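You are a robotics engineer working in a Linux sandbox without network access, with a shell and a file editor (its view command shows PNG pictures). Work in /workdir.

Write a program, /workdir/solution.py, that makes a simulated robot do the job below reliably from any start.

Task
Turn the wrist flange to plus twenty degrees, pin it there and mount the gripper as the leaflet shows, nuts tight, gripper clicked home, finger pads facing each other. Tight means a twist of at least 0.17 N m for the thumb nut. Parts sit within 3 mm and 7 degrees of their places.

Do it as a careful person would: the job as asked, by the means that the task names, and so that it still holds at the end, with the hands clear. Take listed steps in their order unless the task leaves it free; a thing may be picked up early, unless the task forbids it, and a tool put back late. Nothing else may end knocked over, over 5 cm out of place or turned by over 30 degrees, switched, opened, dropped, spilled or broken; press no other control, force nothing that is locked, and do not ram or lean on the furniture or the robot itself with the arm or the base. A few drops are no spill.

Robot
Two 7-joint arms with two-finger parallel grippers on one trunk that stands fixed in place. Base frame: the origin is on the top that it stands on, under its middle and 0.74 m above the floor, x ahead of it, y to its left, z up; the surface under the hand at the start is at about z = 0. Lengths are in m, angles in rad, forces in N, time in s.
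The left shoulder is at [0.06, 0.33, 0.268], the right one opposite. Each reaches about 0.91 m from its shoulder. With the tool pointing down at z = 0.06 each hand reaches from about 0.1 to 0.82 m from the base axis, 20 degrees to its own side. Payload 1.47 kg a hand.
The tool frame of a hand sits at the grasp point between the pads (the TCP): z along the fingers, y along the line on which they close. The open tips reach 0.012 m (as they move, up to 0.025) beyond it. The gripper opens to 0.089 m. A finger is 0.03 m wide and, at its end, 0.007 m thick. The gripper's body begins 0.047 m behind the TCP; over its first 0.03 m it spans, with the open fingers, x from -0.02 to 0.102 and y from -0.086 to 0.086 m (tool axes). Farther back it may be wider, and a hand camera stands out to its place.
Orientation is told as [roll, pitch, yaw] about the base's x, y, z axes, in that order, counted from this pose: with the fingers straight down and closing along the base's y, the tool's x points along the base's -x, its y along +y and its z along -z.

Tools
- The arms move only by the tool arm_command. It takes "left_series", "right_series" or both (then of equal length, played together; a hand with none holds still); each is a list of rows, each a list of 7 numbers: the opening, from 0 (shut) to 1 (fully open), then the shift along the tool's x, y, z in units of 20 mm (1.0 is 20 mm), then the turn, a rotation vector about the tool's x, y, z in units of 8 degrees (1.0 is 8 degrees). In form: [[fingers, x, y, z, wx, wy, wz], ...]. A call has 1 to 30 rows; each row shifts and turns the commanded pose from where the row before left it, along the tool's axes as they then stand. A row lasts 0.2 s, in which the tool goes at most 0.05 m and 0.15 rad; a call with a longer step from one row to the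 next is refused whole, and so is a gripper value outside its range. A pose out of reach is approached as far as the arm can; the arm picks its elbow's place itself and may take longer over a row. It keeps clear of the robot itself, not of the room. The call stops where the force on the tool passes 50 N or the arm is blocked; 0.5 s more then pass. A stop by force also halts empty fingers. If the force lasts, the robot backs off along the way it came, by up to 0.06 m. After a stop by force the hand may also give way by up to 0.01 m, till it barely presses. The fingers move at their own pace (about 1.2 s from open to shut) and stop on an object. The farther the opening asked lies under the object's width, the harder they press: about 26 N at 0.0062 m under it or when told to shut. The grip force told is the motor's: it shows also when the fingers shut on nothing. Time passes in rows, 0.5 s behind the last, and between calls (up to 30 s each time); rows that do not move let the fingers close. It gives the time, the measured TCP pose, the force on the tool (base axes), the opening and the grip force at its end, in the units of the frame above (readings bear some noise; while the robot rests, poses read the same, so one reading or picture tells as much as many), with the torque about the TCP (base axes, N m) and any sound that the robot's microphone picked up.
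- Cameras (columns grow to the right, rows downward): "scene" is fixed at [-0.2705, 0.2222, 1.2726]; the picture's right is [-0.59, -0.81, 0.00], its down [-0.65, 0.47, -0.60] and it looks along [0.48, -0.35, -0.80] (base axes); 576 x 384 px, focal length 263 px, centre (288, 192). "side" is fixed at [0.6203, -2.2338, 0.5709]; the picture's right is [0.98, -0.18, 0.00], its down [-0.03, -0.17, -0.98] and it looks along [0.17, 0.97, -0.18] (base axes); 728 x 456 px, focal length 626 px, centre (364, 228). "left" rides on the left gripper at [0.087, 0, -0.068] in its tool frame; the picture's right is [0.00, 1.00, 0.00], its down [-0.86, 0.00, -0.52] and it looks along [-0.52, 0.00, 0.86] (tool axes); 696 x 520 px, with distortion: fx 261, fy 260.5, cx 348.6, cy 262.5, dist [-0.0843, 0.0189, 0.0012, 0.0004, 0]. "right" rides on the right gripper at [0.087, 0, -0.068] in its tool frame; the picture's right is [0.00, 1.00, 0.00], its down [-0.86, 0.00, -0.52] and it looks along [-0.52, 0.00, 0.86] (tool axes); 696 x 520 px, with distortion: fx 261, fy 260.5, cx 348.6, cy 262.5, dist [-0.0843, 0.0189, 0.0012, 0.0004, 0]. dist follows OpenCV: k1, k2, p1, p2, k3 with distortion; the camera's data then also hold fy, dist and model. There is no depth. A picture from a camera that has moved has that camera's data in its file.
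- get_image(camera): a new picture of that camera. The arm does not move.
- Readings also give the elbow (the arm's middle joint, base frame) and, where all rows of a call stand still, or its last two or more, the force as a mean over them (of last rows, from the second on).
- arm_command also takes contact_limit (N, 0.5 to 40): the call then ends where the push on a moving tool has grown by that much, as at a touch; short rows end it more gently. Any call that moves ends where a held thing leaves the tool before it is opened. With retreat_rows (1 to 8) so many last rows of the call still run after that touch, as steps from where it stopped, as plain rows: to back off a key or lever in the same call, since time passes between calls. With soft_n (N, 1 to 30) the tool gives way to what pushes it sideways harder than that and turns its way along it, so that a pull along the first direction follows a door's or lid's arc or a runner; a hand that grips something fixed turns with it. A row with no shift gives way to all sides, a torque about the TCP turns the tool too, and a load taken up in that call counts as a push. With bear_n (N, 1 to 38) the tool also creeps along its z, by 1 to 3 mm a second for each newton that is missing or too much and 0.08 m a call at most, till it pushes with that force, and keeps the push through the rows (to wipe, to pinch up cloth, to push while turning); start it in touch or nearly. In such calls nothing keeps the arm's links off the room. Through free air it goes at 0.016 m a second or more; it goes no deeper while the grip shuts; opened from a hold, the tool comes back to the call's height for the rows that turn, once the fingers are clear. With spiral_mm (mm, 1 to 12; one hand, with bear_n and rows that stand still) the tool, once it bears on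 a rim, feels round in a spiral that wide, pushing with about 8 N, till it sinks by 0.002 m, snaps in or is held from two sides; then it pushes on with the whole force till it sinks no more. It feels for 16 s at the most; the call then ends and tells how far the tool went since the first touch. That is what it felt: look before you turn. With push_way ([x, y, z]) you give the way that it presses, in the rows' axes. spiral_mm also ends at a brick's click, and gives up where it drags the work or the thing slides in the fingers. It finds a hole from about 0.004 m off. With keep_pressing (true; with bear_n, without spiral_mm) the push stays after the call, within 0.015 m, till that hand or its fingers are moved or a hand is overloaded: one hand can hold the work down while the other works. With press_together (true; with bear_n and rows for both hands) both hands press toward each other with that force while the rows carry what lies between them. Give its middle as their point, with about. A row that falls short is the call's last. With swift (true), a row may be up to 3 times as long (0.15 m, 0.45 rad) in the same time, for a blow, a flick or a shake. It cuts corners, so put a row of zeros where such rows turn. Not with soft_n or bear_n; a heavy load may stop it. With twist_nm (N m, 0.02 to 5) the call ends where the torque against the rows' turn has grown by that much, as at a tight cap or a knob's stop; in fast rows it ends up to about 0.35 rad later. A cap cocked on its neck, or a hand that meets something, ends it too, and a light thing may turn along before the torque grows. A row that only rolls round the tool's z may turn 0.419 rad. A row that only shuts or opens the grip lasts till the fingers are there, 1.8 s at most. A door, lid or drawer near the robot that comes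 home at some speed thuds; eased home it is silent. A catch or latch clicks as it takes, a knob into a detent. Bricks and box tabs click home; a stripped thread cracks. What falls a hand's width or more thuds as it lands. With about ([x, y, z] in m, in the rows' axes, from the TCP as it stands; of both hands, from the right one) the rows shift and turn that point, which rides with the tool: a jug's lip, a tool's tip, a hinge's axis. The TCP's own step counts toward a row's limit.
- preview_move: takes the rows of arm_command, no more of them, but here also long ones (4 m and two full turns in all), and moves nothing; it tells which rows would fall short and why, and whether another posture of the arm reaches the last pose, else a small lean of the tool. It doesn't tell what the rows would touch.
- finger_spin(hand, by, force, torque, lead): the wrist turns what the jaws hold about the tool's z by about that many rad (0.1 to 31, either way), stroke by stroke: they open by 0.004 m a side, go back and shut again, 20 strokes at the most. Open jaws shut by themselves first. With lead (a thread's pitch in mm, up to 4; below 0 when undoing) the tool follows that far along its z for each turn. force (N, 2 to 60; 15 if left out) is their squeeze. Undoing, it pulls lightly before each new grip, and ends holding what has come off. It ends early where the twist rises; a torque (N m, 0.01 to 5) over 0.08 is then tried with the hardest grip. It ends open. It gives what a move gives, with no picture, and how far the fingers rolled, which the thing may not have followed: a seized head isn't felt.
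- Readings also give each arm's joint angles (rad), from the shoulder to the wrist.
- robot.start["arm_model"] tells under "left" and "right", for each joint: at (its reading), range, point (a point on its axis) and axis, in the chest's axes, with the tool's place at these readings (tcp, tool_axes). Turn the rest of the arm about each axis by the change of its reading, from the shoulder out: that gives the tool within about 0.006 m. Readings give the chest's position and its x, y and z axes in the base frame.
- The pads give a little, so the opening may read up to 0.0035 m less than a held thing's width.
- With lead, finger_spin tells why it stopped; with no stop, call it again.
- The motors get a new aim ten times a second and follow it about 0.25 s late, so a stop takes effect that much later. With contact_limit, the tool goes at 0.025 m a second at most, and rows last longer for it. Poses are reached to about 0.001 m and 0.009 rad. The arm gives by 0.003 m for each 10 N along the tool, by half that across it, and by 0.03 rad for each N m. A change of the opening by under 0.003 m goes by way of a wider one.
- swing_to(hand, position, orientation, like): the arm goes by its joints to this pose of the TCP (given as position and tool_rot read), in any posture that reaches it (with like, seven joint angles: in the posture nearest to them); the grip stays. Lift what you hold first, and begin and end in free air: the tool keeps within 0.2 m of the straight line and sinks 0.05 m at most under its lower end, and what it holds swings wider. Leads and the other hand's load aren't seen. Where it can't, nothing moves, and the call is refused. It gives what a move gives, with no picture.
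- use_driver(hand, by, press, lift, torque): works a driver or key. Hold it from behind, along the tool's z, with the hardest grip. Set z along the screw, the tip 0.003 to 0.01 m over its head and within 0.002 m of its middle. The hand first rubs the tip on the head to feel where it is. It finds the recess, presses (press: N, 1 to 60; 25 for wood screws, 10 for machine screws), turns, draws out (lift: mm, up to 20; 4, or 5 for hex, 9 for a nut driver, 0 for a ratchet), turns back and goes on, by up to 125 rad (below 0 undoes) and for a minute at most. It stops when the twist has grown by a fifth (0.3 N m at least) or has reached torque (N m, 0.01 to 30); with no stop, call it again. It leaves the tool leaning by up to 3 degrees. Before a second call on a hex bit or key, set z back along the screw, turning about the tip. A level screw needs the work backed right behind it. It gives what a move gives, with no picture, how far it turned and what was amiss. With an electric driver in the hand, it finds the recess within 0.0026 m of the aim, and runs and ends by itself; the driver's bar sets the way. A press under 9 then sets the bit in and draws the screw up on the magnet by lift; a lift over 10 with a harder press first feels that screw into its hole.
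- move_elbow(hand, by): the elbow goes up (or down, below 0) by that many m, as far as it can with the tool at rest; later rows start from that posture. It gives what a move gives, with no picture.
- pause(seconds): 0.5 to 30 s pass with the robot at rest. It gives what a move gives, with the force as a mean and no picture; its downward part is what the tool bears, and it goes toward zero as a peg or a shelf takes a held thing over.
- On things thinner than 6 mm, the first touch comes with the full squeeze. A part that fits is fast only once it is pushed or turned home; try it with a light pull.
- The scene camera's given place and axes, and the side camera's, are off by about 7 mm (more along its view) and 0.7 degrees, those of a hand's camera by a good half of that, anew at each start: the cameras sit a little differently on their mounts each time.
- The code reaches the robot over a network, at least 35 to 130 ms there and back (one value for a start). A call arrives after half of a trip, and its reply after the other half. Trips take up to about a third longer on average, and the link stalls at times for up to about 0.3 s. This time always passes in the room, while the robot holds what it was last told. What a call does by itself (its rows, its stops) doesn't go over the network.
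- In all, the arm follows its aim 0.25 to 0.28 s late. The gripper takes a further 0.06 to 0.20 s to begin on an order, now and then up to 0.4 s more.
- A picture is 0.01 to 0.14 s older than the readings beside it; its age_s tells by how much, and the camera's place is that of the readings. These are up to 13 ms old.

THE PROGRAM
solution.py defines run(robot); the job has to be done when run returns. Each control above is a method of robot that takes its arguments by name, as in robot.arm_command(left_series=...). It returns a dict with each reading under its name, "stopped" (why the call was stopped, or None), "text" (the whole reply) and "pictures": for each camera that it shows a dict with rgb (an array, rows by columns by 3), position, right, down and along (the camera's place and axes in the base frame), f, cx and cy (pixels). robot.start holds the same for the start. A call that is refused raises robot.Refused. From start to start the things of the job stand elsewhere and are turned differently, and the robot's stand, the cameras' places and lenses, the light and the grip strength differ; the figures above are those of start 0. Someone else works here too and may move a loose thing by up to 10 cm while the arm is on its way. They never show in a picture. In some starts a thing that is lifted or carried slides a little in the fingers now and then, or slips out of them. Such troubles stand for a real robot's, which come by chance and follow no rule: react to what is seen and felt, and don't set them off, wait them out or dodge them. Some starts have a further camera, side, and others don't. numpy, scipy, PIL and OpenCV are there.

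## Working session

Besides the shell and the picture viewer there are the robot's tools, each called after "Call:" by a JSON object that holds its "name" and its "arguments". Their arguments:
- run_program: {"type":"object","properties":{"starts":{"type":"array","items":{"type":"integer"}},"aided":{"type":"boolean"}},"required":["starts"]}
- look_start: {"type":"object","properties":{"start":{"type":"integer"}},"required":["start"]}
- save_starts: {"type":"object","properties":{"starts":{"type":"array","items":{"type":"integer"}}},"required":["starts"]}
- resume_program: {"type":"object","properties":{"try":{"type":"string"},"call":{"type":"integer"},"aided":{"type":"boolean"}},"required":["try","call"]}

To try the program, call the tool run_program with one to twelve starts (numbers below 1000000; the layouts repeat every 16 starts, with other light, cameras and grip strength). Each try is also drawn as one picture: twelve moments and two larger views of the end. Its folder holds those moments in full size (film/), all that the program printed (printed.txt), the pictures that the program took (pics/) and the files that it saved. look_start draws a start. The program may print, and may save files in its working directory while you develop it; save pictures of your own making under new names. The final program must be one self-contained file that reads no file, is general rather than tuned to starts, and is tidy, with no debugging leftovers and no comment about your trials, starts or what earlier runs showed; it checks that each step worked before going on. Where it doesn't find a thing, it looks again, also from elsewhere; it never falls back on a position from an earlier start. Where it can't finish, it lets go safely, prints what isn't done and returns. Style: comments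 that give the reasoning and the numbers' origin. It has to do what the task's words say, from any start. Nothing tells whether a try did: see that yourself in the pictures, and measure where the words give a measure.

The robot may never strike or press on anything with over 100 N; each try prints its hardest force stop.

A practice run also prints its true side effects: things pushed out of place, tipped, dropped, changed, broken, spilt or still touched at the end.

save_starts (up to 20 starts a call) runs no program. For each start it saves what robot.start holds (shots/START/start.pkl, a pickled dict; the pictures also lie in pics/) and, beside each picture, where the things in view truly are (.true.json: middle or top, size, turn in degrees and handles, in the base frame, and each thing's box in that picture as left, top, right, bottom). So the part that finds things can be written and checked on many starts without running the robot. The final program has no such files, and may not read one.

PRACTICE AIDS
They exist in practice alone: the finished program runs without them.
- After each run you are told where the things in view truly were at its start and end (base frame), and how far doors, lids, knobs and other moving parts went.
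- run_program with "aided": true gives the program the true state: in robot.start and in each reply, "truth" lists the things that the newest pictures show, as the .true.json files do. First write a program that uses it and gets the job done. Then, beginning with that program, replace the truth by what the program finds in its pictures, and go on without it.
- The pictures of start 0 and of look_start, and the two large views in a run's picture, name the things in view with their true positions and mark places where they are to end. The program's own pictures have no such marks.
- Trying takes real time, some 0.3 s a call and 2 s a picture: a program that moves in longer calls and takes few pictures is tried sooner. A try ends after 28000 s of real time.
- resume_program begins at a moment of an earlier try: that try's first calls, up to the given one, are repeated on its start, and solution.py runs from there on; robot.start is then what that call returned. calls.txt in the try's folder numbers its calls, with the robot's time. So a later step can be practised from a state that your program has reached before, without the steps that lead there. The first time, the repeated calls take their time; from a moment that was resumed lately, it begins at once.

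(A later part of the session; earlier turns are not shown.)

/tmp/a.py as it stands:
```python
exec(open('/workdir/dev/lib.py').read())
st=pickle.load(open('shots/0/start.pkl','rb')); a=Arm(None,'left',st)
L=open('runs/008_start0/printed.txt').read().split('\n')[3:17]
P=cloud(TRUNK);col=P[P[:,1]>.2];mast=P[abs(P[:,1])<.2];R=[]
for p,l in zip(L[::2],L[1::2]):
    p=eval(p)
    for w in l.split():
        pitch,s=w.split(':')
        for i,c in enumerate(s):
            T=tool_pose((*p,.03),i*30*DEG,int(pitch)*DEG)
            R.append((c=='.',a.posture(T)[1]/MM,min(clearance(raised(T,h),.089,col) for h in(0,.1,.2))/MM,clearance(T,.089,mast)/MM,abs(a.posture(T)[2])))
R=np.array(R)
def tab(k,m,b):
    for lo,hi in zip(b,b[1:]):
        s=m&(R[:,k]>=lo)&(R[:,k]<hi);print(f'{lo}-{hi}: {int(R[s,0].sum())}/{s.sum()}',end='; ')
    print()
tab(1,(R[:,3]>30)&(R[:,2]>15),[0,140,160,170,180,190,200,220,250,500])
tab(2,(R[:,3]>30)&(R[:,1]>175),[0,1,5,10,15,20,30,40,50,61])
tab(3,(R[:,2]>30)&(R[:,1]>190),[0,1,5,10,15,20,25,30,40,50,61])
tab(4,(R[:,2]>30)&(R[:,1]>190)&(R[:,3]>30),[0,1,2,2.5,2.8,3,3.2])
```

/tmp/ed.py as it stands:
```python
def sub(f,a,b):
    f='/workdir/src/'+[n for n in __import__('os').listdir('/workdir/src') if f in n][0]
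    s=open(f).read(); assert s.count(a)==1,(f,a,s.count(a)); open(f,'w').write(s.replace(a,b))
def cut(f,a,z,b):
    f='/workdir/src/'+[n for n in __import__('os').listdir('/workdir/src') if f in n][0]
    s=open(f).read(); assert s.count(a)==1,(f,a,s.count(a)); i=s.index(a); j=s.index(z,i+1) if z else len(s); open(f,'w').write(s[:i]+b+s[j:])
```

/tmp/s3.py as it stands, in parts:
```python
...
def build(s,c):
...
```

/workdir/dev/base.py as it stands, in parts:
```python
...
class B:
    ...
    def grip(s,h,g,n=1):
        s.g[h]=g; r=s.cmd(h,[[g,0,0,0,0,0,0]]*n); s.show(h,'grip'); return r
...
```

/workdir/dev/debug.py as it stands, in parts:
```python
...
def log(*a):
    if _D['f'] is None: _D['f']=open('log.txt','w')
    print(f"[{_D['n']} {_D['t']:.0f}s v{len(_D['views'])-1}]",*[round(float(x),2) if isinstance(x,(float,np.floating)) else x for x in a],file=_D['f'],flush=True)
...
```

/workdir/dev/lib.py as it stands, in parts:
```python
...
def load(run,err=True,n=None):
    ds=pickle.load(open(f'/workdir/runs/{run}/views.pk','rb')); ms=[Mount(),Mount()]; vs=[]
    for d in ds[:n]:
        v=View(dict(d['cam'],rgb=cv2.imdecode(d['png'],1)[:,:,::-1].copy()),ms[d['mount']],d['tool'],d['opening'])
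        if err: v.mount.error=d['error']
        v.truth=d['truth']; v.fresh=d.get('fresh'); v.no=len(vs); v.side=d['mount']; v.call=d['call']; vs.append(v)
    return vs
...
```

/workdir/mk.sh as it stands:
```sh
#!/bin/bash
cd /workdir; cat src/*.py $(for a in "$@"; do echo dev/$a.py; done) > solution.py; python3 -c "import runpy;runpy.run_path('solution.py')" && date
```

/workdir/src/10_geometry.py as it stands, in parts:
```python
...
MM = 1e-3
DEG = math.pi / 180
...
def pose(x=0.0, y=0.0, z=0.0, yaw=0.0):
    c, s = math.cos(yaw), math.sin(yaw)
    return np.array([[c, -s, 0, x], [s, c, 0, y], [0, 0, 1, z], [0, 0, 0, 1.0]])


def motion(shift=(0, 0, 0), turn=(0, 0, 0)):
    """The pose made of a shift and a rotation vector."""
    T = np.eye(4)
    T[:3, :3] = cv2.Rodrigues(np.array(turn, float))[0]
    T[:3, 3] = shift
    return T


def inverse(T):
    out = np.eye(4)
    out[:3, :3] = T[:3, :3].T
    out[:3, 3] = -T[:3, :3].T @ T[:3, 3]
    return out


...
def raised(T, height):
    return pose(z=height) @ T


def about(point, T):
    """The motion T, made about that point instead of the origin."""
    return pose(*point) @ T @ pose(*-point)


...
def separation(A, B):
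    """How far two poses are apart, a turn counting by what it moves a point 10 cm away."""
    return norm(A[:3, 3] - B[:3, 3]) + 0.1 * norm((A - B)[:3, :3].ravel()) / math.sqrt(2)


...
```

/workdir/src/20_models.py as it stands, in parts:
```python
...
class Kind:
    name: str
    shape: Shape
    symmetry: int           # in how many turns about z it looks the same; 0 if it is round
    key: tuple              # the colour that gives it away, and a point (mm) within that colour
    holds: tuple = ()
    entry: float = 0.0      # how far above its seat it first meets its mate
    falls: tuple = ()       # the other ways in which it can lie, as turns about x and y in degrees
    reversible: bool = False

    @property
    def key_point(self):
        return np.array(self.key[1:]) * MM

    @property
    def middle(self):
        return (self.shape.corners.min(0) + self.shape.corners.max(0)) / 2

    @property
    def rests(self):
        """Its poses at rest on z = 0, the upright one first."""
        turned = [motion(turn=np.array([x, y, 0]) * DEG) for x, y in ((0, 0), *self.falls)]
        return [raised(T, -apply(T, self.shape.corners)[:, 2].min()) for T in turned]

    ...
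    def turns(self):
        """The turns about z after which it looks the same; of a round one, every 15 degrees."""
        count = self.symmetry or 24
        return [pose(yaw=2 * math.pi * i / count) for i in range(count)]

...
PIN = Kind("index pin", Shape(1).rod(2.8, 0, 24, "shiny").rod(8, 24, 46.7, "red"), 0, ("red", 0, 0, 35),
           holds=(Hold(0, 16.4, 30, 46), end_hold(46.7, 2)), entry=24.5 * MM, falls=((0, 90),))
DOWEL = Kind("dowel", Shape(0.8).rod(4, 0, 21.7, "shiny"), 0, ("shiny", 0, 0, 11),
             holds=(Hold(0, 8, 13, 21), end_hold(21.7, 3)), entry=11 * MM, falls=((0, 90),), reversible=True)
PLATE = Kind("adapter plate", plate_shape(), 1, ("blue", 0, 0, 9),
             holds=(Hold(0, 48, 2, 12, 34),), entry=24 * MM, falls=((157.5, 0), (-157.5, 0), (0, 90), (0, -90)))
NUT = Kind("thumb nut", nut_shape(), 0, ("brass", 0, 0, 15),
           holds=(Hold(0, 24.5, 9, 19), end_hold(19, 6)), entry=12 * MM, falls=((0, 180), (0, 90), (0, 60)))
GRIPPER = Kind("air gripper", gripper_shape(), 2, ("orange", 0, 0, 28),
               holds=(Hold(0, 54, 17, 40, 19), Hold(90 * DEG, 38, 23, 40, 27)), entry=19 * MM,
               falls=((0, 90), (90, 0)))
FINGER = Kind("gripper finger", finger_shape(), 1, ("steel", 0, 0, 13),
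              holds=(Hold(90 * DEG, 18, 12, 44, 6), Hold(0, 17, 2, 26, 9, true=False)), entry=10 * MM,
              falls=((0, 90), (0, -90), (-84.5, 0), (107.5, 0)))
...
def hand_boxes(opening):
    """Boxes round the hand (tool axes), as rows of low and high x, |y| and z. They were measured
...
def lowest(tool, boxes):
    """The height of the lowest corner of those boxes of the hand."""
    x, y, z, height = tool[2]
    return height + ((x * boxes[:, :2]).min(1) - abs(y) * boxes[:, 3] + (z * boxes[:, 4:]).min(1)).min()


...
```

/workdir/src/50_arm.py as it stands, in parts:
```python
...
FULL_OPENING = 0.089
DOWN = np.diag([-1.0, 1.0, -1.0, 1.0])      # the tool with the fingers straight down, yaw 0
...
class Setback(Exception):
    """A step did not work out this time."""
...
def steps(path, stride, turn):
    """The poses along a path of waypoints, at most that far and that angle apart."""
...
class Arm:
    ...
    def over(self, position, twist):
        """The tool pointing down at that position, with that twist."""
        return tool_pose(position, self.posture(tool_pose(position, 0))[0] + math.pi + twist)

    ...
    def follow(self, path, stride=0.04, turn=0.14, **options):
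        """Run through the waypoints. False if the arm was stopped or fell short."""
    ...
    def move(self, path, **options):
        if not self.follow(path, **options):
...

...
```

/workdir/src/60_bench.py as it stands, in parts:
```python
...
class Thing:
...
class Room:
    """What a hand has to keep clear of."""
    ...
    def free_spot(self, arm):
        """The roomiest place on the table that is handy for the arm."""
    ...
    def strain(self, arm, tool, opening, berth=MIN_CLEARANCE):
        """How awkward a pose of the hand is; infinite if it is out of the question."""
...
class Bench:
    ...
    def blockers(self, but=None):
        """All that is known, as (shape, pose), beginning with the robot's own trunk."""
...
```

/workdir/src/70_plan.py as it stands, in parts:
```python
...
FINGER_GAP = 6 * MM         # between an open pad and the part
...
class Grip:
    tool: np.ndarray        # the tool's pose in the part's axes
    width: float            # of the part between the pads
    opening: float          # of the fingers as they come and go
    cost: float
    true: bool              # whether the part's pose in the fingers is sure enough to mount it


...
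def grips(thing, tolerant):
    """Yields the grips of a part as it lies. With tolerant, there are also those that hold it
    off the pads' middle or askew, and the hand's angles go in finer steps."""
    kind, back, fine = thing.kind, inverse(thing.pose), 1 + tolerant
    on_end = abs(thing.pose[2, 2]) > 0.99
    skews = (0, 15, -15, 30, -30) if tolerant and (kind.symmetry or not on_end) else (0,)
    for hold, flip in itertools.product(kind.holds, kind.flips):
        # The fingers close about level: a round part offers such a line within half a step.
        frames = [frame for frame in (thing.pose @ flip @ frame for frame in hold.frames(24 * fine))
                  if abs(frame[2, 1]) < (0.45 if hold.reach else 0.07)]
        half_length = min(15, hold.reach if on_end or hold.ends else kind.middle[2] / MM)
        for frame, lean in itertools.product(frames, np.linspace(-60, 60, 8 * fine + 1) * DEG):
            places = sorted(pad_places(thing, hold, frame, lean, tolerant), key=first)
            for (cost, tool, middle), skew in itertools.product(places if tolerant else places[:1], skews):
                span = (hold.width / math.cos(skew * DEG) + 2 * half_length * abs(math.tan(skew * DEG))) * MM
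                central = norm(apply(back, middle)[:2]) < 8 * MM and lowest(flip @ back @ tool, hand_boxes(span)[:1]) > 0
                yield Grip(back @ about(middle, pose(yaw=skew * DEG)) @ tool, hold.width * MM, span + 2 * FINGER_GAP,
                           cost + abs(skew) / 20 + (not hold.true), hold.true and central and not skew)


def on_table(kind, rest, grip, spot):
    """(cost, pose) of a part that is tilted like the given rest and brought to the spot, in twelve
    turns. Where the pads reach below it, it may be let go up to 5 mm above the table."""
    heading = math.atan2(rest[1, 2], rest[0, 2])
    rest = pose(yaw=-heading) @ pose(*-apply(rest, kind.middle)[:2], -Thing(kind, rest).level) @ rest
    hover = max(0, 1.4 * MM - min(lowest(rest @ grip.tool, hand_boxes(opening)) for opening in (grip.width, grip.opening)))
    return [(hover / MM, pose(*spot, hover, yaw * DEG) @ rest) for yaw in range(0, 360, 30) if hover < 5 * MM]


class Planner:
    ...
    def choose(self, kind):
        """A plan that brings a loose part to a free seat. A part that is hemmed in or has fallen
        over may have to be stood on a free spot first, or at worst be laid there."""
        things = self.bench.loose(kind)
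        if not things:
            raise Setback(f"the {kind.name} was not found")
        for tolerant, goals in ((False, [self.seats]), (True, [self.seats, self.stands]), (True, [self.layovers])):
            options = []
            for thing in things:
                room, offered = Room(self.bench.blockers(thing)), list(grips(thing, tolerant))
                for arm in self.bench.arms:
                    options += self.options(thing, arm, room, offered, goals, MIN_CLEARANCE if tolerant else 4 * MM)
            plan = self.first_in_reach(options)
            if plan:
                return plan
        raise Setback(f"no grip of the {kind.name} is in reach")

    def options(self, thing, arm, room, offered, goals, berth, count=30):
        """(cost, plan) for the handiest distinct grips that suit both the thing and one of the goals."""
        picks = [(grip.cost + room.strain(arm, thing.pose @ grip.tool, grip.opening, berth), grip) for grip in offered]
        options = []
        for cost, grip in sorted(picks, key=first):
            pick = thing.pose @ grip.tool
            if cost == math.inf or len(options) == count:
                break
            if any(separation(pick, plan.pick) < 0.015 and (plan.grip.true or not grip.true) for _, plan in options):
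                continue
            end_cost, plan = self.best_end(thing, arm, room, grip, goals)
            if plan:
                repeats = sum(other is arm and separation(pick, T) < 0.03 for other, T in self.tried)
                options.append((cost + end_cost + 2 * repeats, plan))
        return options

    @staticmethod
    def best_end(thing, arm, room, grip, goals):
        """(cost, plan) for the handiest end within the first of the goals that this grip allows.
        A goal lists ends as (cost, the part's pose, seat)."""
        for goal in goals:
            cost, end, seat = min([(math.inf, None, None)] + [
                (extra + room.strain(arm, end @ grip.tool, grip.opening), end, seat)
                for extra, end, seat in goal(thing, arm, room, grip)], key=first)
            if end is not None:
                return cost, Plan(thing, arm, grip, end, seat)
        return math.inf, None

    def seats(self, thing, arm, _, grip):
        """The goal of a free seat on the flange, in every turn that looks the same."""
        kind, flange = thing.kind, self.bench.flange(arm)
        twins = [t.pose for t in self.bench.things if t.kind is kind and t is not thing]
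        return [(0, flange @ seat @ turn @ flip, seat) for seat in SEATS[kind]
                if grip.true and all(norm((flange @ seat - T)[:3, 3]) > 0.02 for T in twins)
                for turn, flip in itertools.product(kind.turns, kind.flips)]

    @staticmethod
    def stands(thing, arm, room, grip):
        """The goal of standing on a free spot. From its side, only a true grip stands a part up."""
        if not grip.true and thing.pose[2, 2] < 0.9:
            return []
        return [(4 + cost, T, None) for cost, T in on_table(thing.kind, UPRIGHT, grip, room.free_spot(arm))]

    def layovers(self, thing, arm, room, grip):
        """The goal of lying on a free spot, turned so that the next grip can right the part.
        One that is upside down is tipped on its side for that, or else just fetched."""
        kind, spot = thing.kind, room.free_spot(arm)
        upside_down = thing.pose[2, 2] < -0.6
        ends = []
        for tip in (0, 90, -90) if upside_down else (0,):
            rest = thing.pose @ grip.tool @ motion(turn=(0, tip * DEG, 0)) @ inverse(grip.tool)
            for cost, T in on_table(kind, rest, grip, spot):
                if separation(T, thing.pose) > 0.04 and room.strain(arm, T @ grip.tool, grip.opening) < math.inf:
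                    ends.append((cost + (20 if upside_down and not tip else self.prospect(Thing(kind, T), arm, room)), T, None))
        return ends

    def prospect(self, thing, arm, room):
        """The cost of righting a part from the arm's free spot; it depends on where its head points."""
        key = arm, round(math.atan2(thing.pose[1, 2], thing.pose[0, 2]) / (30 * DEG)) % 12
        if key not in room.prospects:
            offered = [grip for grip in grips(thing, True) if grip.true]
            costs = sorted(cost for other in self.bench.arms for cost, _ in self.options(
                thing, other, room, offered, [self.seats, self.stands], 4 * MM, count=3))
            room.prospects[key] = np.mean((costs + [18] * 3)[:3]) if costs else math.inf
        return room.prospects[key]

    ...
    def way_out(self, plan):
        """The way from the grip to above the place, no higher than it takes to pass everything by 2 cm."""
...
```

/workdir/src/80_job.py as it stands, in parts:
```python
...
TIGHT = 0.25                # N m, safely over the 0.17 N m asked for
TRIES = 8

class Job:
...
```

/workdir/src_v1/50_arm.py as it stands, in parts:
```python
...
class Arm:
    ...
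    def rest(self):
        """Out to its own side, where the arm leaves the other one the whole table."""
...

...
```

```bash
cd /workdir && cat /tmp/t.py; echo ------; cat /tmp/s3.py; echo ------; cat /tmp/ds.py; echo ------; cat dev/lib.py; nproc; free -m; ls runs | tail -30
```

```text
exec(open('/workdir/dev/lib.py').read())
class R:
    Refused=Exception
    start=pickle.load(open('/workdir/shots/0/start.pkl','rb'))
def layout(s):
    tr={}
    for f in glob.glob(f'/workdir/shots/{s}/pics/*.true.json'):
        d=json.load(open(f))
        for t in (d if isinstance(d,list) else d.get('things',d)):
            l=tr.setdefault(t['name'],[])
            if not any(u['centre']==t['centre'] for u in l): l.append(t)
    class V: truth=tr
    b=Bench(R); b.stand,b.easel,th=true_scene(V); b.things=[Thing(k,T) for k,T in th]; b.angle=TARGET_ANGLE
    return b
def desc(c,p,n):
    a=p.arm; room=Room(b.blockers(p.thing))
    return f"{p.thing.kind.name[-6:]} n{n} {a.side[0]} c{c:.1f} g{p.grip.cost:.1f} lean {math.acos(-p.pick[2,2]*.999999)/DEG:.0f},{math.acos(-p.place[2,2]*.999999)/DEG:.0f} tw {a.posture(p.pick)[2]:.1f},{a.posture(p.place)[2]:.1f} room {clearance(p.pick,p.grip.opening,room.points)/MM:.0f},{clearance(p.place,p.grip.opening,room.points)/MM:.0f} op{p.grip.opening/MM:.0f} {'seat' if p.seat is not None else 'TABLE%.1f h%.1f'%(p.end[2,2],Thing(p.thing.kind,p.end).level/MM)}"
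def opts(b,P,things):
    for i,(tol,goals) in enumerate(((False,[P.seats]),(True,[P.seats,P.stands]),(True,[P.layovers]))):
        o=sorted([x for t in things for g,room in [(list(grips(t,tol)),Room(b.blockers(t)))] for a in b.arms for x in P.options(t,a,room,g,goals,MM if tol else 4*MM)],key=first)
        if o: break
    return i,o
if __name__=='__main__' and sys.argv[1]!='lib':
  for s in map(int,sys.argv[1:]):
    b=layout(s); P=Planner(b); T0=time.time()
    for kind,seats in SEATS.items():
        for _ in seats:
            if not b.loose(kind): continue
            t0=time.time(); tol,o=opts(b,P,b.loose(kind))
            if o and (o[0][0]>(9 if kind is DOWEL else 5) or tol): print(s,tol,desc(*o[0],len(o)),'%.0fs'%(time.time()-t0),flush=True)
            if not o: print(s,kind.name,'NONE'); continue
            p=o[0][1]; seat=p.seat if p.seat is not None else [q for q in seats if not any(t.seat is q for t in b.things)][0]; p.thing.seat=seat; p.thing.pose=b.flange()@seat
    print(s,'%.0fs'%(time.time()-T0))
------
import sys; A=sys.argv[1:]; sys.argv[1]='lib'
exec(open('/tmp/t.py').read()); exec(open('/tmp/ds.py').read().split('\n',1)[1])
K={k.name:k for k in SEATS}
def build(s,c):
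    k=K[c['kind']]; vs=load(f'018_start{s}',n=18); st,ea,th=true_scene(vs[17])
    b=Bench(R); b.stand,b.easel,b.angle=st,ea,TARGET_ANGLE; me=Thing(k,c['T']); order=list(SEATS)
    if c['tilt']==180: me.pose=pose(*c['centre'][:2])@k.rests[1]
    if k is PLATE and c['tilt']==7: me.pose=pose(*c['centre'][:2],0,c['yaw']*DEG)@motion(turn=(7*DEG,0,0))
    lv=LEVELS[abs(LEVELS-me.level).argmin()]; me.pose=raised(me.pose,lv-me.level); b.things=[me]
    for kk in order[:order.index(k)]: b.things+=[Thing(kk,b.flange()@seat,seat) for seat in SEATS[kk]]
    pts=apply(me.pose,cloud(k.shape))
    for kk,T in th:
        if kk is BLOCK or order.index(kk)>order.index(k) and not kk.shape.contains(apply(inverse(T),pts),.002).any(): b.things.append(Thing(kk,T))
    return b,me
if A[0]!='lib':
  for s in map(int,A[1:]):
    for c in pickle.load(open(f'/tmp/case{s}.pk','rb')):
        if not re.search(A[0],c['kind']) or not(c['views'] or c['tilt']>2): continue
        b,me=build(s,c); P=Planner(b); t0=time.time()
        tol,o=opts(b,P,[me])
        print(s,int(c['tilt']),(c['centre']/MM).round().astype(int),int(tol),desc(*o[0],len(o)) if o else c['kind'][-6:]+' NONE','%.0fs'%(time.time()-t0),flush=True)
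------
exec(open('/workdir/dev/lib.py').read())
cv2.setNumThreads(1)
RUNS=[0,1,2,3,4,5,6,7,10,13]
def cases(s):
    L=open(f'/workdir/runs/018_start{s}/log.txt').read().split('\n')
    vno=lambda l:int(re.search(r'v(\d+)\]',l)[1])
    sv=[vno(l) for l in L if 'SURVEY' in l][0]+1
    cl=[l for l in L if 'CLOSE' in l]; ends=[vno(l) for l in cl[1:]]+[vno([l for l in L if ' real ' in l][0])]
    out=[]
    for l,e in zip(cl,ends):
        m=re.search(r'CLOSE ([a-z ]+) (\[.*?\]) (\S+) (\S+) (\[.*\])',l)
        out.append(dict(kind=[k for k in SEATS if k.name==m[1]][0],centre=np.array(eval(m[2])),yaw=float(m[3]),tilt=float(m[4]),foot=eval(m[5])[0],views=list(range(vno(l)+1,e+1))))
    return list(range(sv,vno(cl[0])+1)),out
------
import sys,glob,pickle,json,os,time
for f in sorted(glob.glob('/workdir/src/[1-8]*.py')): exec(compile(open(f).read(),f,'exec'))
np.set_printoptions(precision=3,suppress=True,linewidth=160)
def oldview(f,mount,w=.0888):
    d=pickle.load(open(f+'.pkl','rb')); c=dict(d['cam'],rgb=cv2.imread(f+'.png')[:,:,::-1].copy())
    T=np.eye(4);T[:3,3]=d['pose'][0];T[:3,:3]=d['pose'][1]
    return View(c,mount,T,w)
def overlay(v,items,size=400,pad=1.25,blockers=(),label='',gamma=.8):
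    px=np.concatenate([edges_in_view(v,s,T,blockers)[1] for s,T in items])
    al=np.concatenate([v.project(apply(T,s.skin[:,:3])) for s,T in items])
    al=np.clip(al,0,v.size)
    c=(al.min(0)+al.max(0))/2; h=max(20,np.ptp(al,axis=0).max()/2*pad); k=size/2/h
    im=cv2.warpAffine(((v.raw[:,:,::-1]/255.)**gamma*255).astype(np.uint8),np.array([[k,0,size/2-k*c[0]],[0,k,size/2-k*c[1]]]),(size,size),flags=cv2.INTER_CUBIC)
    for p in (px-c)*k+size/2: cv2.circle(im,tuple((p*16).round().astype(int).tolist()),10,(0,255,0),-1,cv2.LINE_AA,4)
    cv2.putText(im,label,(3,12),0,0.4,(0,255,255),1)
    return im
def sheet(ims,cols,f='/workdir/v/a.png'):
    ims=list(ims)
    while len(ims)%cols: ims.append(ims[0]*0)
    cv2.imwrite(f,np.vstack([np.hstack(ims[i:i+cols]) for i in range(0,len(ims),cols)]))
def tune(make,par,views,T,keys=None,rounds=3,blockers=()):
    def score(p):
        s=make(**p);t=0
        for v in views:
            _,px,n,l=edges_in_view(v,s,T,blockers); e=np.maximum(edge_strength(v,px,n,l),0); t+=np.sqrt(e).mean()
        return t/len(views)
    best=score(par)
    for st in (1,.5,.25)[:rounds]:
        for k in keys or par:
            for sg in(1,-1):
                while True:
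                    q=dict(par);q[k]+=sg*st;sc=score(q)
                    if sc<=best: break
                    best,par=sc,q
    print(round(best,3),par); return par
def load(run,err=True,n=None):
    ds=pickle.load(open(f'/workdir/runs/{run}/views.pk','rb')); ms=[Mount(),Mount()]; vs=[]
    for d in ds[:n]:
        v=View(dict(d['cam'],rgb=cv2.imdecode(d['png'],1)[:,:,::-1].copy()),ms[d['mount']],d['tool'],d['opening'])
        if err: v.mount.error=d['error']
        v.truth=d['truth']; v.fresh=d.get('fresh'); v.no=len(vs); v.side=d['mount']; v.call=d['call']; vs.append(v)
    return vs
SURVEYS=['009_start0','009_start2']+[f'010_start{i}' for i in (1,3,4,6,7,8,9,10,11,12,13)]
def _T(t): return pose(*t['centre'][:2],t['foot_top_z'][0],t['yaw']*DEG)
def true_scene(v):
    tr=v.truth; stand=pose(*tr['wrist flange'][0]['pivot']); easel=_T(tr['leaflet'][0])@pose(y=-.0975,yaw=90*DEG)
    th=[(k,_T(t)@pose(y=-.0012*(k is FINGER))) for k in (PIN,DOWEL,PLATE,NUT,GRIPPER,FINGER,BLOCK) for t in tr.get(k.name,[])]
    return stand,easel,th
def log(*a): LOG.append(a)
LOG=[]
def off(*a): return None
2
               total        used        free      shared  buff/cache   available
Mem:            3984         271        3777          13         118        3712
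Swap:              0           0           0
014_start16
014_start17
014_start24
014_start26
014_start28
014_start31
015_start16
016_start26
017_start34
017_start35
017_start36
017_start37
017_start38
017_start39
017_start41
017_start43
017_start45
017_start46
017_start47
017_start48
018_start0
018_start1
018_start10
018_start13
018_start2
018_start3
018_start4
018_start5
018_start6
018_start7
```

```bash
cd /workdir && cp -r src /tmp/src_018 && python3 - <<'E'
exec(open('/tmp/ed.py').read())
sub('plan','''    true: bool              # whether the part's pose in the fingers is sure enough to mount it
''','''    square: bool            # whether the part's pose in the fingers is sure enough to stand it up,
    true: bool              # and to mount it
''')
sub('plan','''                yield Grip(back @ about(middle, pose(yaw=skew * DEG)) @ tool, hold.width * MM, span + 2 * FINGER_GAP,
                           cost + abs(skew) / 20 + (not hold.true), hold.true and central and not skew)
''','''                square = central and not skew
                yield Grip(back @ about(middle, pose(yaw=skew * DEG)) @ tool, hold.width * MM, span + 2 * FINGER_GAP,
                           cost + abs(skew) / 20 + (not hold.true), square, square and hold.true)
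''')
sub('plan','''def on_table(kind, rest, grip, spot):
    """(cost, pose) of a part that is tilted like the given rest and brought to the spot, in twelve
    turns. Where the pads reach below it, it may be let go up to 5 mm above the table."""''','''def on_table(kind, rest, grip, spot):
    """(cost, pose) of a part that is tilted like the given rest and brought to the spot, in twelve
    turns. Where the pads reach below it, it is let go a little above the table."""''')
sub('plan','''    return [(hover / MM, pose(*spot, hover, yaw * DEG) @ rest) for yaw in range(0, 360, 30) if hover < 5 * MM]
''','''    if hover > (5 if rest[2, 2] > 0.99 else 10) * MM:       # from higher up, a standing part would topple
        return []
    return [(hover / MM, pose(*spot, hover, yaw * DEG) @ rest) for yaw in range(0, 360, 30)]
''')
sub('plan','''From its side, only a true grip stands a part up."""
        if not grip.true and''','''From its side, only a square grip stands a part up."""
        if not grip.square and''')
sub('plan','grips(thing, True) if grip.true]','grips(thing, True) if grip.square]')
sub('plan','(plan.grip.true or not grip.true)','(plan.grip.square or not grip.square)')
E
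(timeout 560 python3 /tmp/s3.py 'nut|finger' 0 1 2 3 4 > /tmp/o1.txt 2>&1 &) ; timeout 560 python3 /tmp/s3.py 'nut|finger' 5 6 7 10 13 > /tmp/o2.txt 2>&1; sleep 5; cat /tmp/o1.txt /tmp/o2.txt
```

```text
0 85 [ 369 -124    9] 0 finger n2 l c7.0 g0.3 lean 1,85 tw -1.3,-1.1 room 4,11 op30 seat 0s
0 90 [183 -82  13] 1 mb nut n13 r c7.7 g1.3 lean 15,75 tw 0.6,1.3 room 18,3 op37 seat 9s
0 0 [317  10 119] 0 mb nut n4 r c6.0 g1.5 lean 30,30 tw -0.9,0.1 room 6,10 op37 seat 2s
0 111 [ 94 135  10] 2 finger n60 l c8.7 g0.4 lean 15,15 tw 2.1,-2.2 room 43,50 op30 TABLE-0.4 h0.0 21s
1 85 [ 364 -239    9] 1 finger n23 l c6.4 g0.5 lean 23,62 tw -1.4,0.8 room 50,8 op30 seat 6s
1 90 [ 131 -143    9] 2 finger n60 r c12.5 g2.0 lean 0,0 tw -0.5,-1.2 room 50,50 op29 TABLE0.0 h0.0 19s
1 90 [ 428 -122   13] 2 mb nut n60 r c11.8 g1.7 lean 0,0 tw 2.6,-1.4 room 12,50 op31 TABLE0.0 h0.0 24s
1 0 [198  65 119] 1 mb nut n60 l c6.9 g1.8 lean 23,23 tw 1.8,-0.1 room 3,10 op37 seat 11s
2 180 [282 -84  10] 2 mb nut n60 r c22.3 g1.1 lean 0,0 tw -0.7,0.0 room 38,50 op37 TABLE-1.0 h0.0 20s
2 90 [190 -38   9] 1 finger n17 r c10.0 g1.6 lean 38,53 tw 0.7,-1.4 room 8,44 op29 TABLE1.0 h0.0 6s
3 108 [ 381 -123    7] 0 finger n1 r c6.0 g0.4 lean 15,92 tw 1.5,-1.5 room 15,6 op30 seat 0s
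3 180 [ 105 -102   10] 2 mb nut n60 r c22.4 g1.1 lean 0,0 tw -1.2,0.1 room 19,50 op37 TABLE-1.0 h0.0 16s
3 90 [328 -33  13] 1 mb nut n9 l c6.6 g1.5 lean 0,90 tw 1.5,-1.6 room 13,8 op37 seat 6s
3 85 [361 -30   9] 0 finger n15 r c5.3 g0.3 lean 0,85 tw 0.8,1.5 room 9,8 op30 seat 0s
4 58 [ 61 174  11] 1 mb nut n12 l c7.6 g1.3 lean 15,75 tw 0.7,1.8 room 30,3 op37 seat 2s
5 90 [ 153 -390   13] 1 mb nut n10 r c8.0 g2.4 lean 15,75 tw 0.6,0.9 room 20,12 op37 seat 3s
5 90 [70 74 13] 2 mb nut n60 l c11.9 g2.4 lean 8,8 tw 2.3,1.0 room 8,50 op35 TABLE0.0 h0.0 29s
6 90 [262   4  13] 2 mb nut n60 l c11.4 g1.5 lean 8,8 tw -0.7,1.1 room 15,50 op31 TABLE0.0 h0.0 31s
7 90 [ 234 -235   13] 1 mb nut n4 r c9.9 g1.2 lean 0,90 tw 0.3,-1.2 room 8,2 op37 seat 6s
7 108 [ 372 -183    7] 2 finger n60 l c9.7 g0.6 lean 8,8 tw 0.3,-2.5 room 20,50 op30 TABLE-0.3 h0.0 21s
7 147 [ 270 -169   15] 1 mb nut n4 r c10.0 g3.4 lean 30,30 tw -0.8,1.0 room 2,12 op37 seat 3s
10 108 [ 314 -235    7] 0 finger n1 l c7.1 g0.4 lean 15,92 tw -1.6,2.0 room 50,9 op30 seat 0s
10 108 [ 424 -182    7] 0 finger n5 r c5.2 g0.4 lean 15,92 tw -2.3,-1.3 room 50,9 op30 seat 0s
10 180 [-40 116  10] 2 mb nut n60 l c22.5 g1.3 lean 0,0 tw -1.8,-0.2 room 27,50 op37 TABLE-1.0 h0.0 21s
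10 90 [348 160  13] 1 mb nut n17 l c7.0 g1.4 lean 23,68 tw 0.2,-1.0 room 44,3 op37 seat 8s
13 90 [ 262 -407   13] 1 mb nut n10 r c7.6 g1.4 lean 23,68 tw 0.9,1.4 room 10,3 op37 seat 4s
13 108 [ 431 -321    7] 2 finger n30 r c11.2 g1.3 lean 8,8 tw 1.4,0.2 room 3,50 op30 TABLE-0.3 h0.0 14s
13 85 [ 392 -281    9] 0 finger n2 r c5.5 g0.3 lean 0,85 tw 2.6,1.7 room 33,11 op30 seat 0s
13 180 [ -36 -134   10] 2 mb nut n60 r c22.4 g1.3 lean 0,0 tw 1.6,0.1 room 42,46 op37 TABLE-1.0 h0.0 16s
```

```bash
cd /workdir && cat > /tmp/n1.py <<'E'
import sys; sys.argv=['x','lib']
exec(open('/tmp/s3.py').read())
c=[c for c in pickle.load(open('/tmp/case2.pk','rb')) if c['tilt']==180][0]
b,me=build(2,c); room=Room(b.blockers(me)); arm=b.arms[1]
me.pose=pose(*room.free_spot(arm))@NUT.rests[1]
res={}
for g in grips(me,True):
    pk=me.pose@g.tool
    lean=round(math.degrees(math.atan2(pk[2,0],-pk[2,2])))
    ok=lowest(pk,hand_boxes(g.opening))/MM
    for tip in (70,-70,90,-90):
        rest=pk@motion(turn=(0,tip*DEG,0))@inverse(g.tool)
        rest=raised(rest,-Thing(NUT,rest).level)
        h=1.4-lowest(rest@g.tool,hand_boxes(g.width))/MM
        k=(tip,lean)
        if ok>1 and (k not in res or h<res[k][0]): res[k]=(round(h,1),round(g.cost,1))
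for k in sorted(res):
    if res[k][0]<20: print(k,res[k])
E
python3 /tmp/n1.py
```

```text
(-90, 45) (np.float64(14.6), np.float64(2.3))
(-90, 53) (np.float64(7.4), np.float64(1.9))
(-90, 60) (np.float64(5.8), np.float64(2.0))
(-70, 23) (np.float64(15.5), np.float64(2.8))
(-70, 30) (np.float64(5.1), np.float64(2.3))
(-70, 38) (np.float64(2.9), np.float64(2.3))
(-70, 45) (np.float64(0.7), np.float64(2.3))
(-70, 53) (np.float64(-1.6), np.float64(1.9))
(-70, 60) (np.float64(-3.9), np.float64(2.0))
(70, -38) (np.float64(2.9), np.float64(2.3))
(70, -30) (np.float64(5.1), np.float64(2.3))
(70, -23) (np.float64(4.3), np.float64(2.8))
(70, -15) (np.float64(0.5), np.float64(2.7))
(70, -7) (np.float64(-9.1), np.float64(3.1))
(70, 0) (np.float64(-4.0), np.float64(1.7))
(70, 7) (np.float64(10.2), np.float64(1.7))
(90, -38) (np.float64(10.2), np.float64(2.3))
(90, -30) (np.float64(11.3), np.float64(2.3))
(90, -23) (np.float64(9.2), np.float64(2.8))
(90, -15) (np.float64(17.0), np.float64(2.7))
(90, -7) (np.float64(19.5), np.float64(3.1))
```

```bash
cd /workdir && python3 - <<'E'
exec(open('/tmp/ed.py').read())
cut('plan','    def layovers(self','    def prospect','''    @staticmethod
    def topples(thing, arm, room, grip):
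        """The goal, for a part that is upside down, of being tipped so far that it falls over."""
        pick = thing.pose @ grip.tool
        lean = math.atan2(pick[2, 0], -pick[2, 2])
        rests = [DOWN @ motion(turn=(0, lean + way * thing.kind.topple, 0)) @ inverse(grip.tool)
                 for way in (1, -1) if thing.pose[2, 2] < -0.6]
        return [(8 + cost, T, None) for rest in rests for cost, T in on_table(thing.kind, rest, grip, room.free_spot(arm))]

    def layovers(self, thing, arm, room, grip):
        """The goal of lying on a free spot as it does now, but turned to suit the next grip."""
        return [(cost + self.prospect(Thing(thing.kind, T), arm, room), T, None)
                for cost, T in on_table(thing.kind, thing.pose, grip, room.free_spot(arm))
                if separation(T, thing.pose) > 0.04 and room.strain(arm, T @ grip.tool, grip.opening) < math.inf]

''')
sub('plan',"[:3]) if costs else math.inf","[:3])      # 18: dearer than any real plan")
sub('plan','''        for tolerant, goals in ((False, [self.seats]), (True, [self.seats, self.stands]), (True, [self.layovers])):''',
'''        for tolerant, goals in ((False, [self.seats]), (True, [self.seats, self.stands, self.topples]),
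                                (True, [self.layovers])):''')
sub('models','''    reversible: bool = False
''','''    reversible: bool = False
    topple: float = 105 * DEG   # tipped by this much from upside down, it does not fall back
''')
sub('models',"falls=((0, 180), (0, 90), (0, 60)))","falls=((0, 180), (0, 90), (0, 60)),\n           topple=75 * DEG)")
sub('job','TRIES = 8','TRIES = 10')
E
sed -i 's/\[P.seats,P.stands\]/[P.seats,P.stands,P.topples]/' /tmp/t.py
(timeout 560 python3 /tmp/s3.py 'nut|pin|dowel|plate|air' 2 3 0 1 4 > /tmp/o1.txt 2>&1 &) ; timeout 560 python3 /tmp/s3.py 'nut|pin|dowel|plate|air' 10 13 7 5 6 > /tmp/o2.txt 2>&1; sleep 5; cat /tmp/o1.txt /tmp/o2.txt
```

```text
2 180 [282 -84  10] 1 mb nut n60 l c15.6 g1.6 lean 8,68 tw 0.6,-2.0 room 48,50 op37 TABLE-0.3 h2.7 10s
2 90 [206 -68   9] 1 ex pin n30 r c7.0 g1.7 lean 8,85 tw 2.4,-0.7 room 14,5 op28 seat 6s
2 7 [370 104  15] 1  plate n60 l c7.9 g2.0 lean 10,4 tw 1.2,0.1 room 13,50 op85 TABLE1.0 h0.0 8s
2 89 [350 260  34] 1 dowel n4 l c14.5 g2.5 lean 0,90 tw 0.5,1.0 room 1,3 op20 seat 5s
3 180 [ 105 -102   10] 1 mb nut n60 r c15.6 g1.6 lean 8,68 tw 0.2,1.9 room 19,50 op37 TABLE-0.3 h2.7 9s
3 90 [328 -33  13] 1 mb nut n9 l c6.6 g1.5 lean 0,90 tw 1.5,-1.6 room 13,8 op37 seat 6s
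3 90 [226  25 128] 0 ripper n3 r c6.1 g0.2 lean 30,60 tw 0.7,1.4 room 5,8 op66 seat 0s
3 90 [161  50   9] 2 ex pin NONE 8s
3 90 [305 168  34] 1 dowel n4 l c14.6 g2.5 lean 0,90 tw 0.0,1.6 room 1,3 op20 seat 6s
0 90 [ 452 -333   19] 0 ripper n8 r c4.4 g0.2 lean 45,45 tw -0.5,-1.7 room 50,9 op66 seat 0s
0 90 [183 -82  13] 1 mb nut n13 r c7.7 g1.3 lean 15,75 tw 0.6,1.3 room 18,3 op37 seat 7s
0 0 [317  10 119] 0 mb nut n4 r c6.0 g1.5 lean 30,30 tw -0.9,0.1 room 6,10 op37 seat 2s
0 90 [268 138   4] 1 dowel n8 r c13.7 g4.8 lean 8,12 tw 0.6,-0.1 room 2,50 op34 TABLE1.0 h0.0 8s
0 90 [251 284   9] 0 ex pin n10 l c7.1 g2.1 lean 60,30 tw -2.3,-1.3 room 40,5 op28 seat 0s
1 90 [ 428 -122   13] 2 mb nut n60 r c11.8 g1.7 lean 0,0 tw 2.6,-1.4 room 12,50 op31 TABLE0.0 h0.0 26s
1 0 [198  65 119] 1 mb nut n60 l c6.9 g1.8 lean 23,23 tw 1.8,-0.1 room 3,10 op37 seat 11s
1 90 [275 174   4] 1 dowel n1 l c9.4 g2.5 lean 0,90 tw 1.4,1.2 room 7,3 op20 seat 4s
4 91 [186  -7 118] 0 ex pin n4 r c9.4 g1.6 lean 15,75 tw -0.7,1.7 room 5,3 op28 seat 0s
4 90 [129  50   4] 2 dowel n2 l c17.1 g1.5 lean 0,0 tw -2.3,1.0 room 1,50 op20 TABLE0.0 h0.1 23s
4 126 [266 101  26] 1  plate n2 r c20.1 g5.8 lean 27,90 tw 0.6,2.0 room 4,50 op67 TABLE0.4 h0.0 2s
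4 58 [ 61 174  11] 1 mb nut n12 l c7.6 g1.3 lean 15,75 tw 0.7,1.8 room 30,3 op37 seat 3s
10 90 [246  78  12] 2 dowel NONE 7s
10 180 [-40 116  10] 1 mb nut n60 l c15.5 g1.6 lean 8,68 tw -2.0,-2.0 room 41,50 op37 TABLE-0.3 h2.7 8s
10 90 [348 160  13] 1 mb nut n17 l c7.0 g1.4 lean 23,68 tw 0.2,-1.0 room 44,3 op37 seat 7s
10 90 [460 174   9] 1 ex pin n28 l c7.2 g1.5 lean 8,85 tw 0.8,-0.9 room 26,4 op28 seat 5s
13 90 [ 262 -407   13] 1 mb nut n10 r c7.6 g1.4 lean 23,68 tw 0.9,1.4 room 10,3 op37 seat 3s
13 180 [ -36 -134   10] 1 mb nut n60 r c13.9 g1.9 lean 53,23 tw -2.1,-1.1 room 42,34 op37 TABLE-0.3 h0.7 12s
13 0 [275 -26 120] 0 dowel n60 l c7.7 g2.0 lean 15,15 tw 0.0,1.5 room 13,2 op20 seat 4s
13 90 [243  86   9] 1 ex pin n4 r c8.9 g1.7 lean 3,92 tw 1.3,1.4 room 5,4 op28 seat 4s
7 90 [ 179 -262   19] 2 ripper n60 r c7.0 g0.3 lean 15,15 tw 0.1,-0.6 room 28,50 op66 TABLE0.0 h0.0 24s
7 90 [ 234 -235   13] 1 mb nut n4 r c9.9 g1.2 lean 0,90 tw 0.3,-1.2 room 8,2 op37 seat 4s
7 147 [ 270 -169   15] 1 mb nut n4 r c10.0 g3.4 lean 30,30 tw -0.8,1.0 room 2,12 op37 seat 3s
7 90 [173  61   4] 2 dowel n34 l c21.6 g1.7 lean 0,0 tw 1.4,0.2 room 10,50 op20 TABLE0.0 h0.1 29s
7 90 [575 280   9] 0 ex pin n8 l c7.8 g1.6 lean 15,75 tw -1.3,-1.2 room 50,3 op28 seat 0s
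5 90 [ 153 -390   13] 1 mb nut n10 r c8.0 g2.4 lean 15,75 tw 0.6,0.9 room 20,12 op37 seat 2s
5 90 [ -63 -270    9] 2 ex pin n60 r c14.4 g3.2 lean 15,15 tw -0.3,-1.5 room 12,50 op59 TABLE0.0 h0.0 25s
5 90 [70 74 13] 2 mb nut n60 l c11.9 g2.4 lean 8,8 tw 2.3,1.0 room 8,50 op35 TABLE0.0 h0.0 22s
6 90 [497 -29   9] 1 ex pin n20 r c8.1 g2.4 lean 8,83 tw 0.6,2.4 room 5,11 op28 seat 3s
6 90 [262   4  13] 2 mb nut n60 l c11.4 g1.5 lean 8,8 tw -0.7,1.1 room 15,50 op31 TABLE0.0 h0.0 22s
6 0 [296 133 120] 0 dowel n60 l c7.1 g1.3 lean 0,0 tw 0.4,0.0 room 13,2 op20 seat 3s
```

```bash
cd /workdir && cat > dev/drop1.py <<'E'
_carry=Job.carry; _init=Job.__init__
def _jinit(s,robot):
    _init(s,robot)
    s.rng=np.random.default_rng(_SEED+int(abs(robot.start['left_position'][1]*1e4+robot.start['pictures']['left']['f']*100)))
    ks=[PIN,DOWEL,PLATE,NUT,NUT,GRIPPER,FINGER,FINGER]
    s.drops=[ks[i] for i in s.rng.choice(8,3,replace=False)]
    log('DROPS',[k.name for k in s.drops])
def _jcarry(s,plan):
    if plan.thing.kind not in s.drops or plan.seat is None or plan.thing.pose[2,2]<.99: return _carry(s,plan)
    s.drops.remove(plan.thing.kind)
    arm=plan.arm; ps=steps([arm.aim,*s.planner.way_out(plan)],0.025,0.14); n=s.rng.integers(3,len(ps)-1)
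    arm.move(ps[1:n]); arm.fingers=(plan.grip.width+5*MM)/FULL_OPENING
    log('DROP',plan.thing.kind.name,n,len(ps),ps[n][:3,3])
    arm.follow((ps[n:]+[ps[-1]]*3)[:3]); arm.fingers=0; arm.follow([arm.aim])
    raise Setback('induced')
Job.__init__=_jinit; Job.carry=_jcarry; _SEED=1
E
./mk.sh debug drop1 && grep -h -B3 -A3 'left the tool' runs/017_start*/log.txt | cut -c1-260 | head -60
```

```text
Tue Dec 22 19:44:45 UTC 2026
[88 278s v25] confirm dowel [ 0.07 -0.05] 0.0 0.93 true None
[92 284s v25] gripped 7.7 8.0 [-0.2 -0.4  0.1] [ 0.71 -0.15 -0.27] [ 0.74 -0.23 -0.18  2.85 -0.09  0.53  0.14]
[92 284s v25] in hand  None
[95 290s v25]    > arm_command heard: thud | stopped in row 12 (left hand): the held thing left the tool; the commanded pose is now the measured one
[95 290s v25] SETBACK the left arm was stopped on its way [ 0.95 -0.35  0.08  2.34  0.03  1.16  0.06]
[96 293s v25] LOST []
[117 329s v33] confirm adapter plate [-0.3   0.81] -0.06 0.91 true None
--
[112 250s v29] confirm adapter plate [ 0.18 -0.03] -0.02 0.89 true None
[116 256s v29] gripped 47.8 48.0 [-0.5  0.2 -0.3] [ 0.19 -0.11 -0.22] [ 0.58  0.11 -0.06  2.61  0.03  0.41  1.38]
[116 256s v29] in hand  None
[118 260s v29]    > arm_command heard: thud | stopped in row 6 (left hand): the held thing left the tool; the commanded pose is now the measured one
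[118 260s v29] SETBACK the left arm was stopped on its way [ 0.63 -0.22 -0.12  2.52 -0.03  0.84  1.42]
[119 263s v29] LOST []
[140 298s v37] confirm air gripper [0.17 0.32] 0.16 0.77 true None
--
[108 268s v29] confirm adapter plate [0.18 0.06] -0.03 0.89 true None
[112 274s v29] gripped 48.0 48.0 [0.  0.1 0.6] [-0.14 -0.21  0.48] [ 1.78 -1.17 -1.41  3.16 -1.13  1.15  1.58]
[112 274s v29] in hand  None
[114 279s v29]    > arm_command stopped in row 8 (left hand): the held thing left the tool; the commanded pose is now the measured one
[114 279s v29] SETBACK the left arm was stopped on its way [ 1.89 -1.47 -0.81  2.9  -0.55  1.62  1.64]
[115 282s v29] LOST []
[136 319s v37] confirm air gripper [-0.03  0.37] -0.37 0.79 true None
--
[186 479s v47] confirm thumb nut [-0.19 -0.3 ] 0.0 0.83 true None
[190 485s v47] gripped 24.4 24.5 [ 0.2 -0.5 -0.8] [-0.07 -0.67 -0.1 ] [ 1.25  0.32 -0.01  2.26  0.01  0.56 -1.34]
[190 485s v47] in hand  None
[193 489s v47]    > arm_command stopped in row 1 (left hand): the held thing left the tool; the commanded pose is now the measured one
[193 489s v47] SETBACK the left arm was stopped on its way [ 1.22  0.07  0.02  2.17  0.    0.91 -1.33]
[194 492s v47] LOST []
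[215 530s v55] confirm air gripper [-0.06  0.13] 0.26 0.79 true None
```

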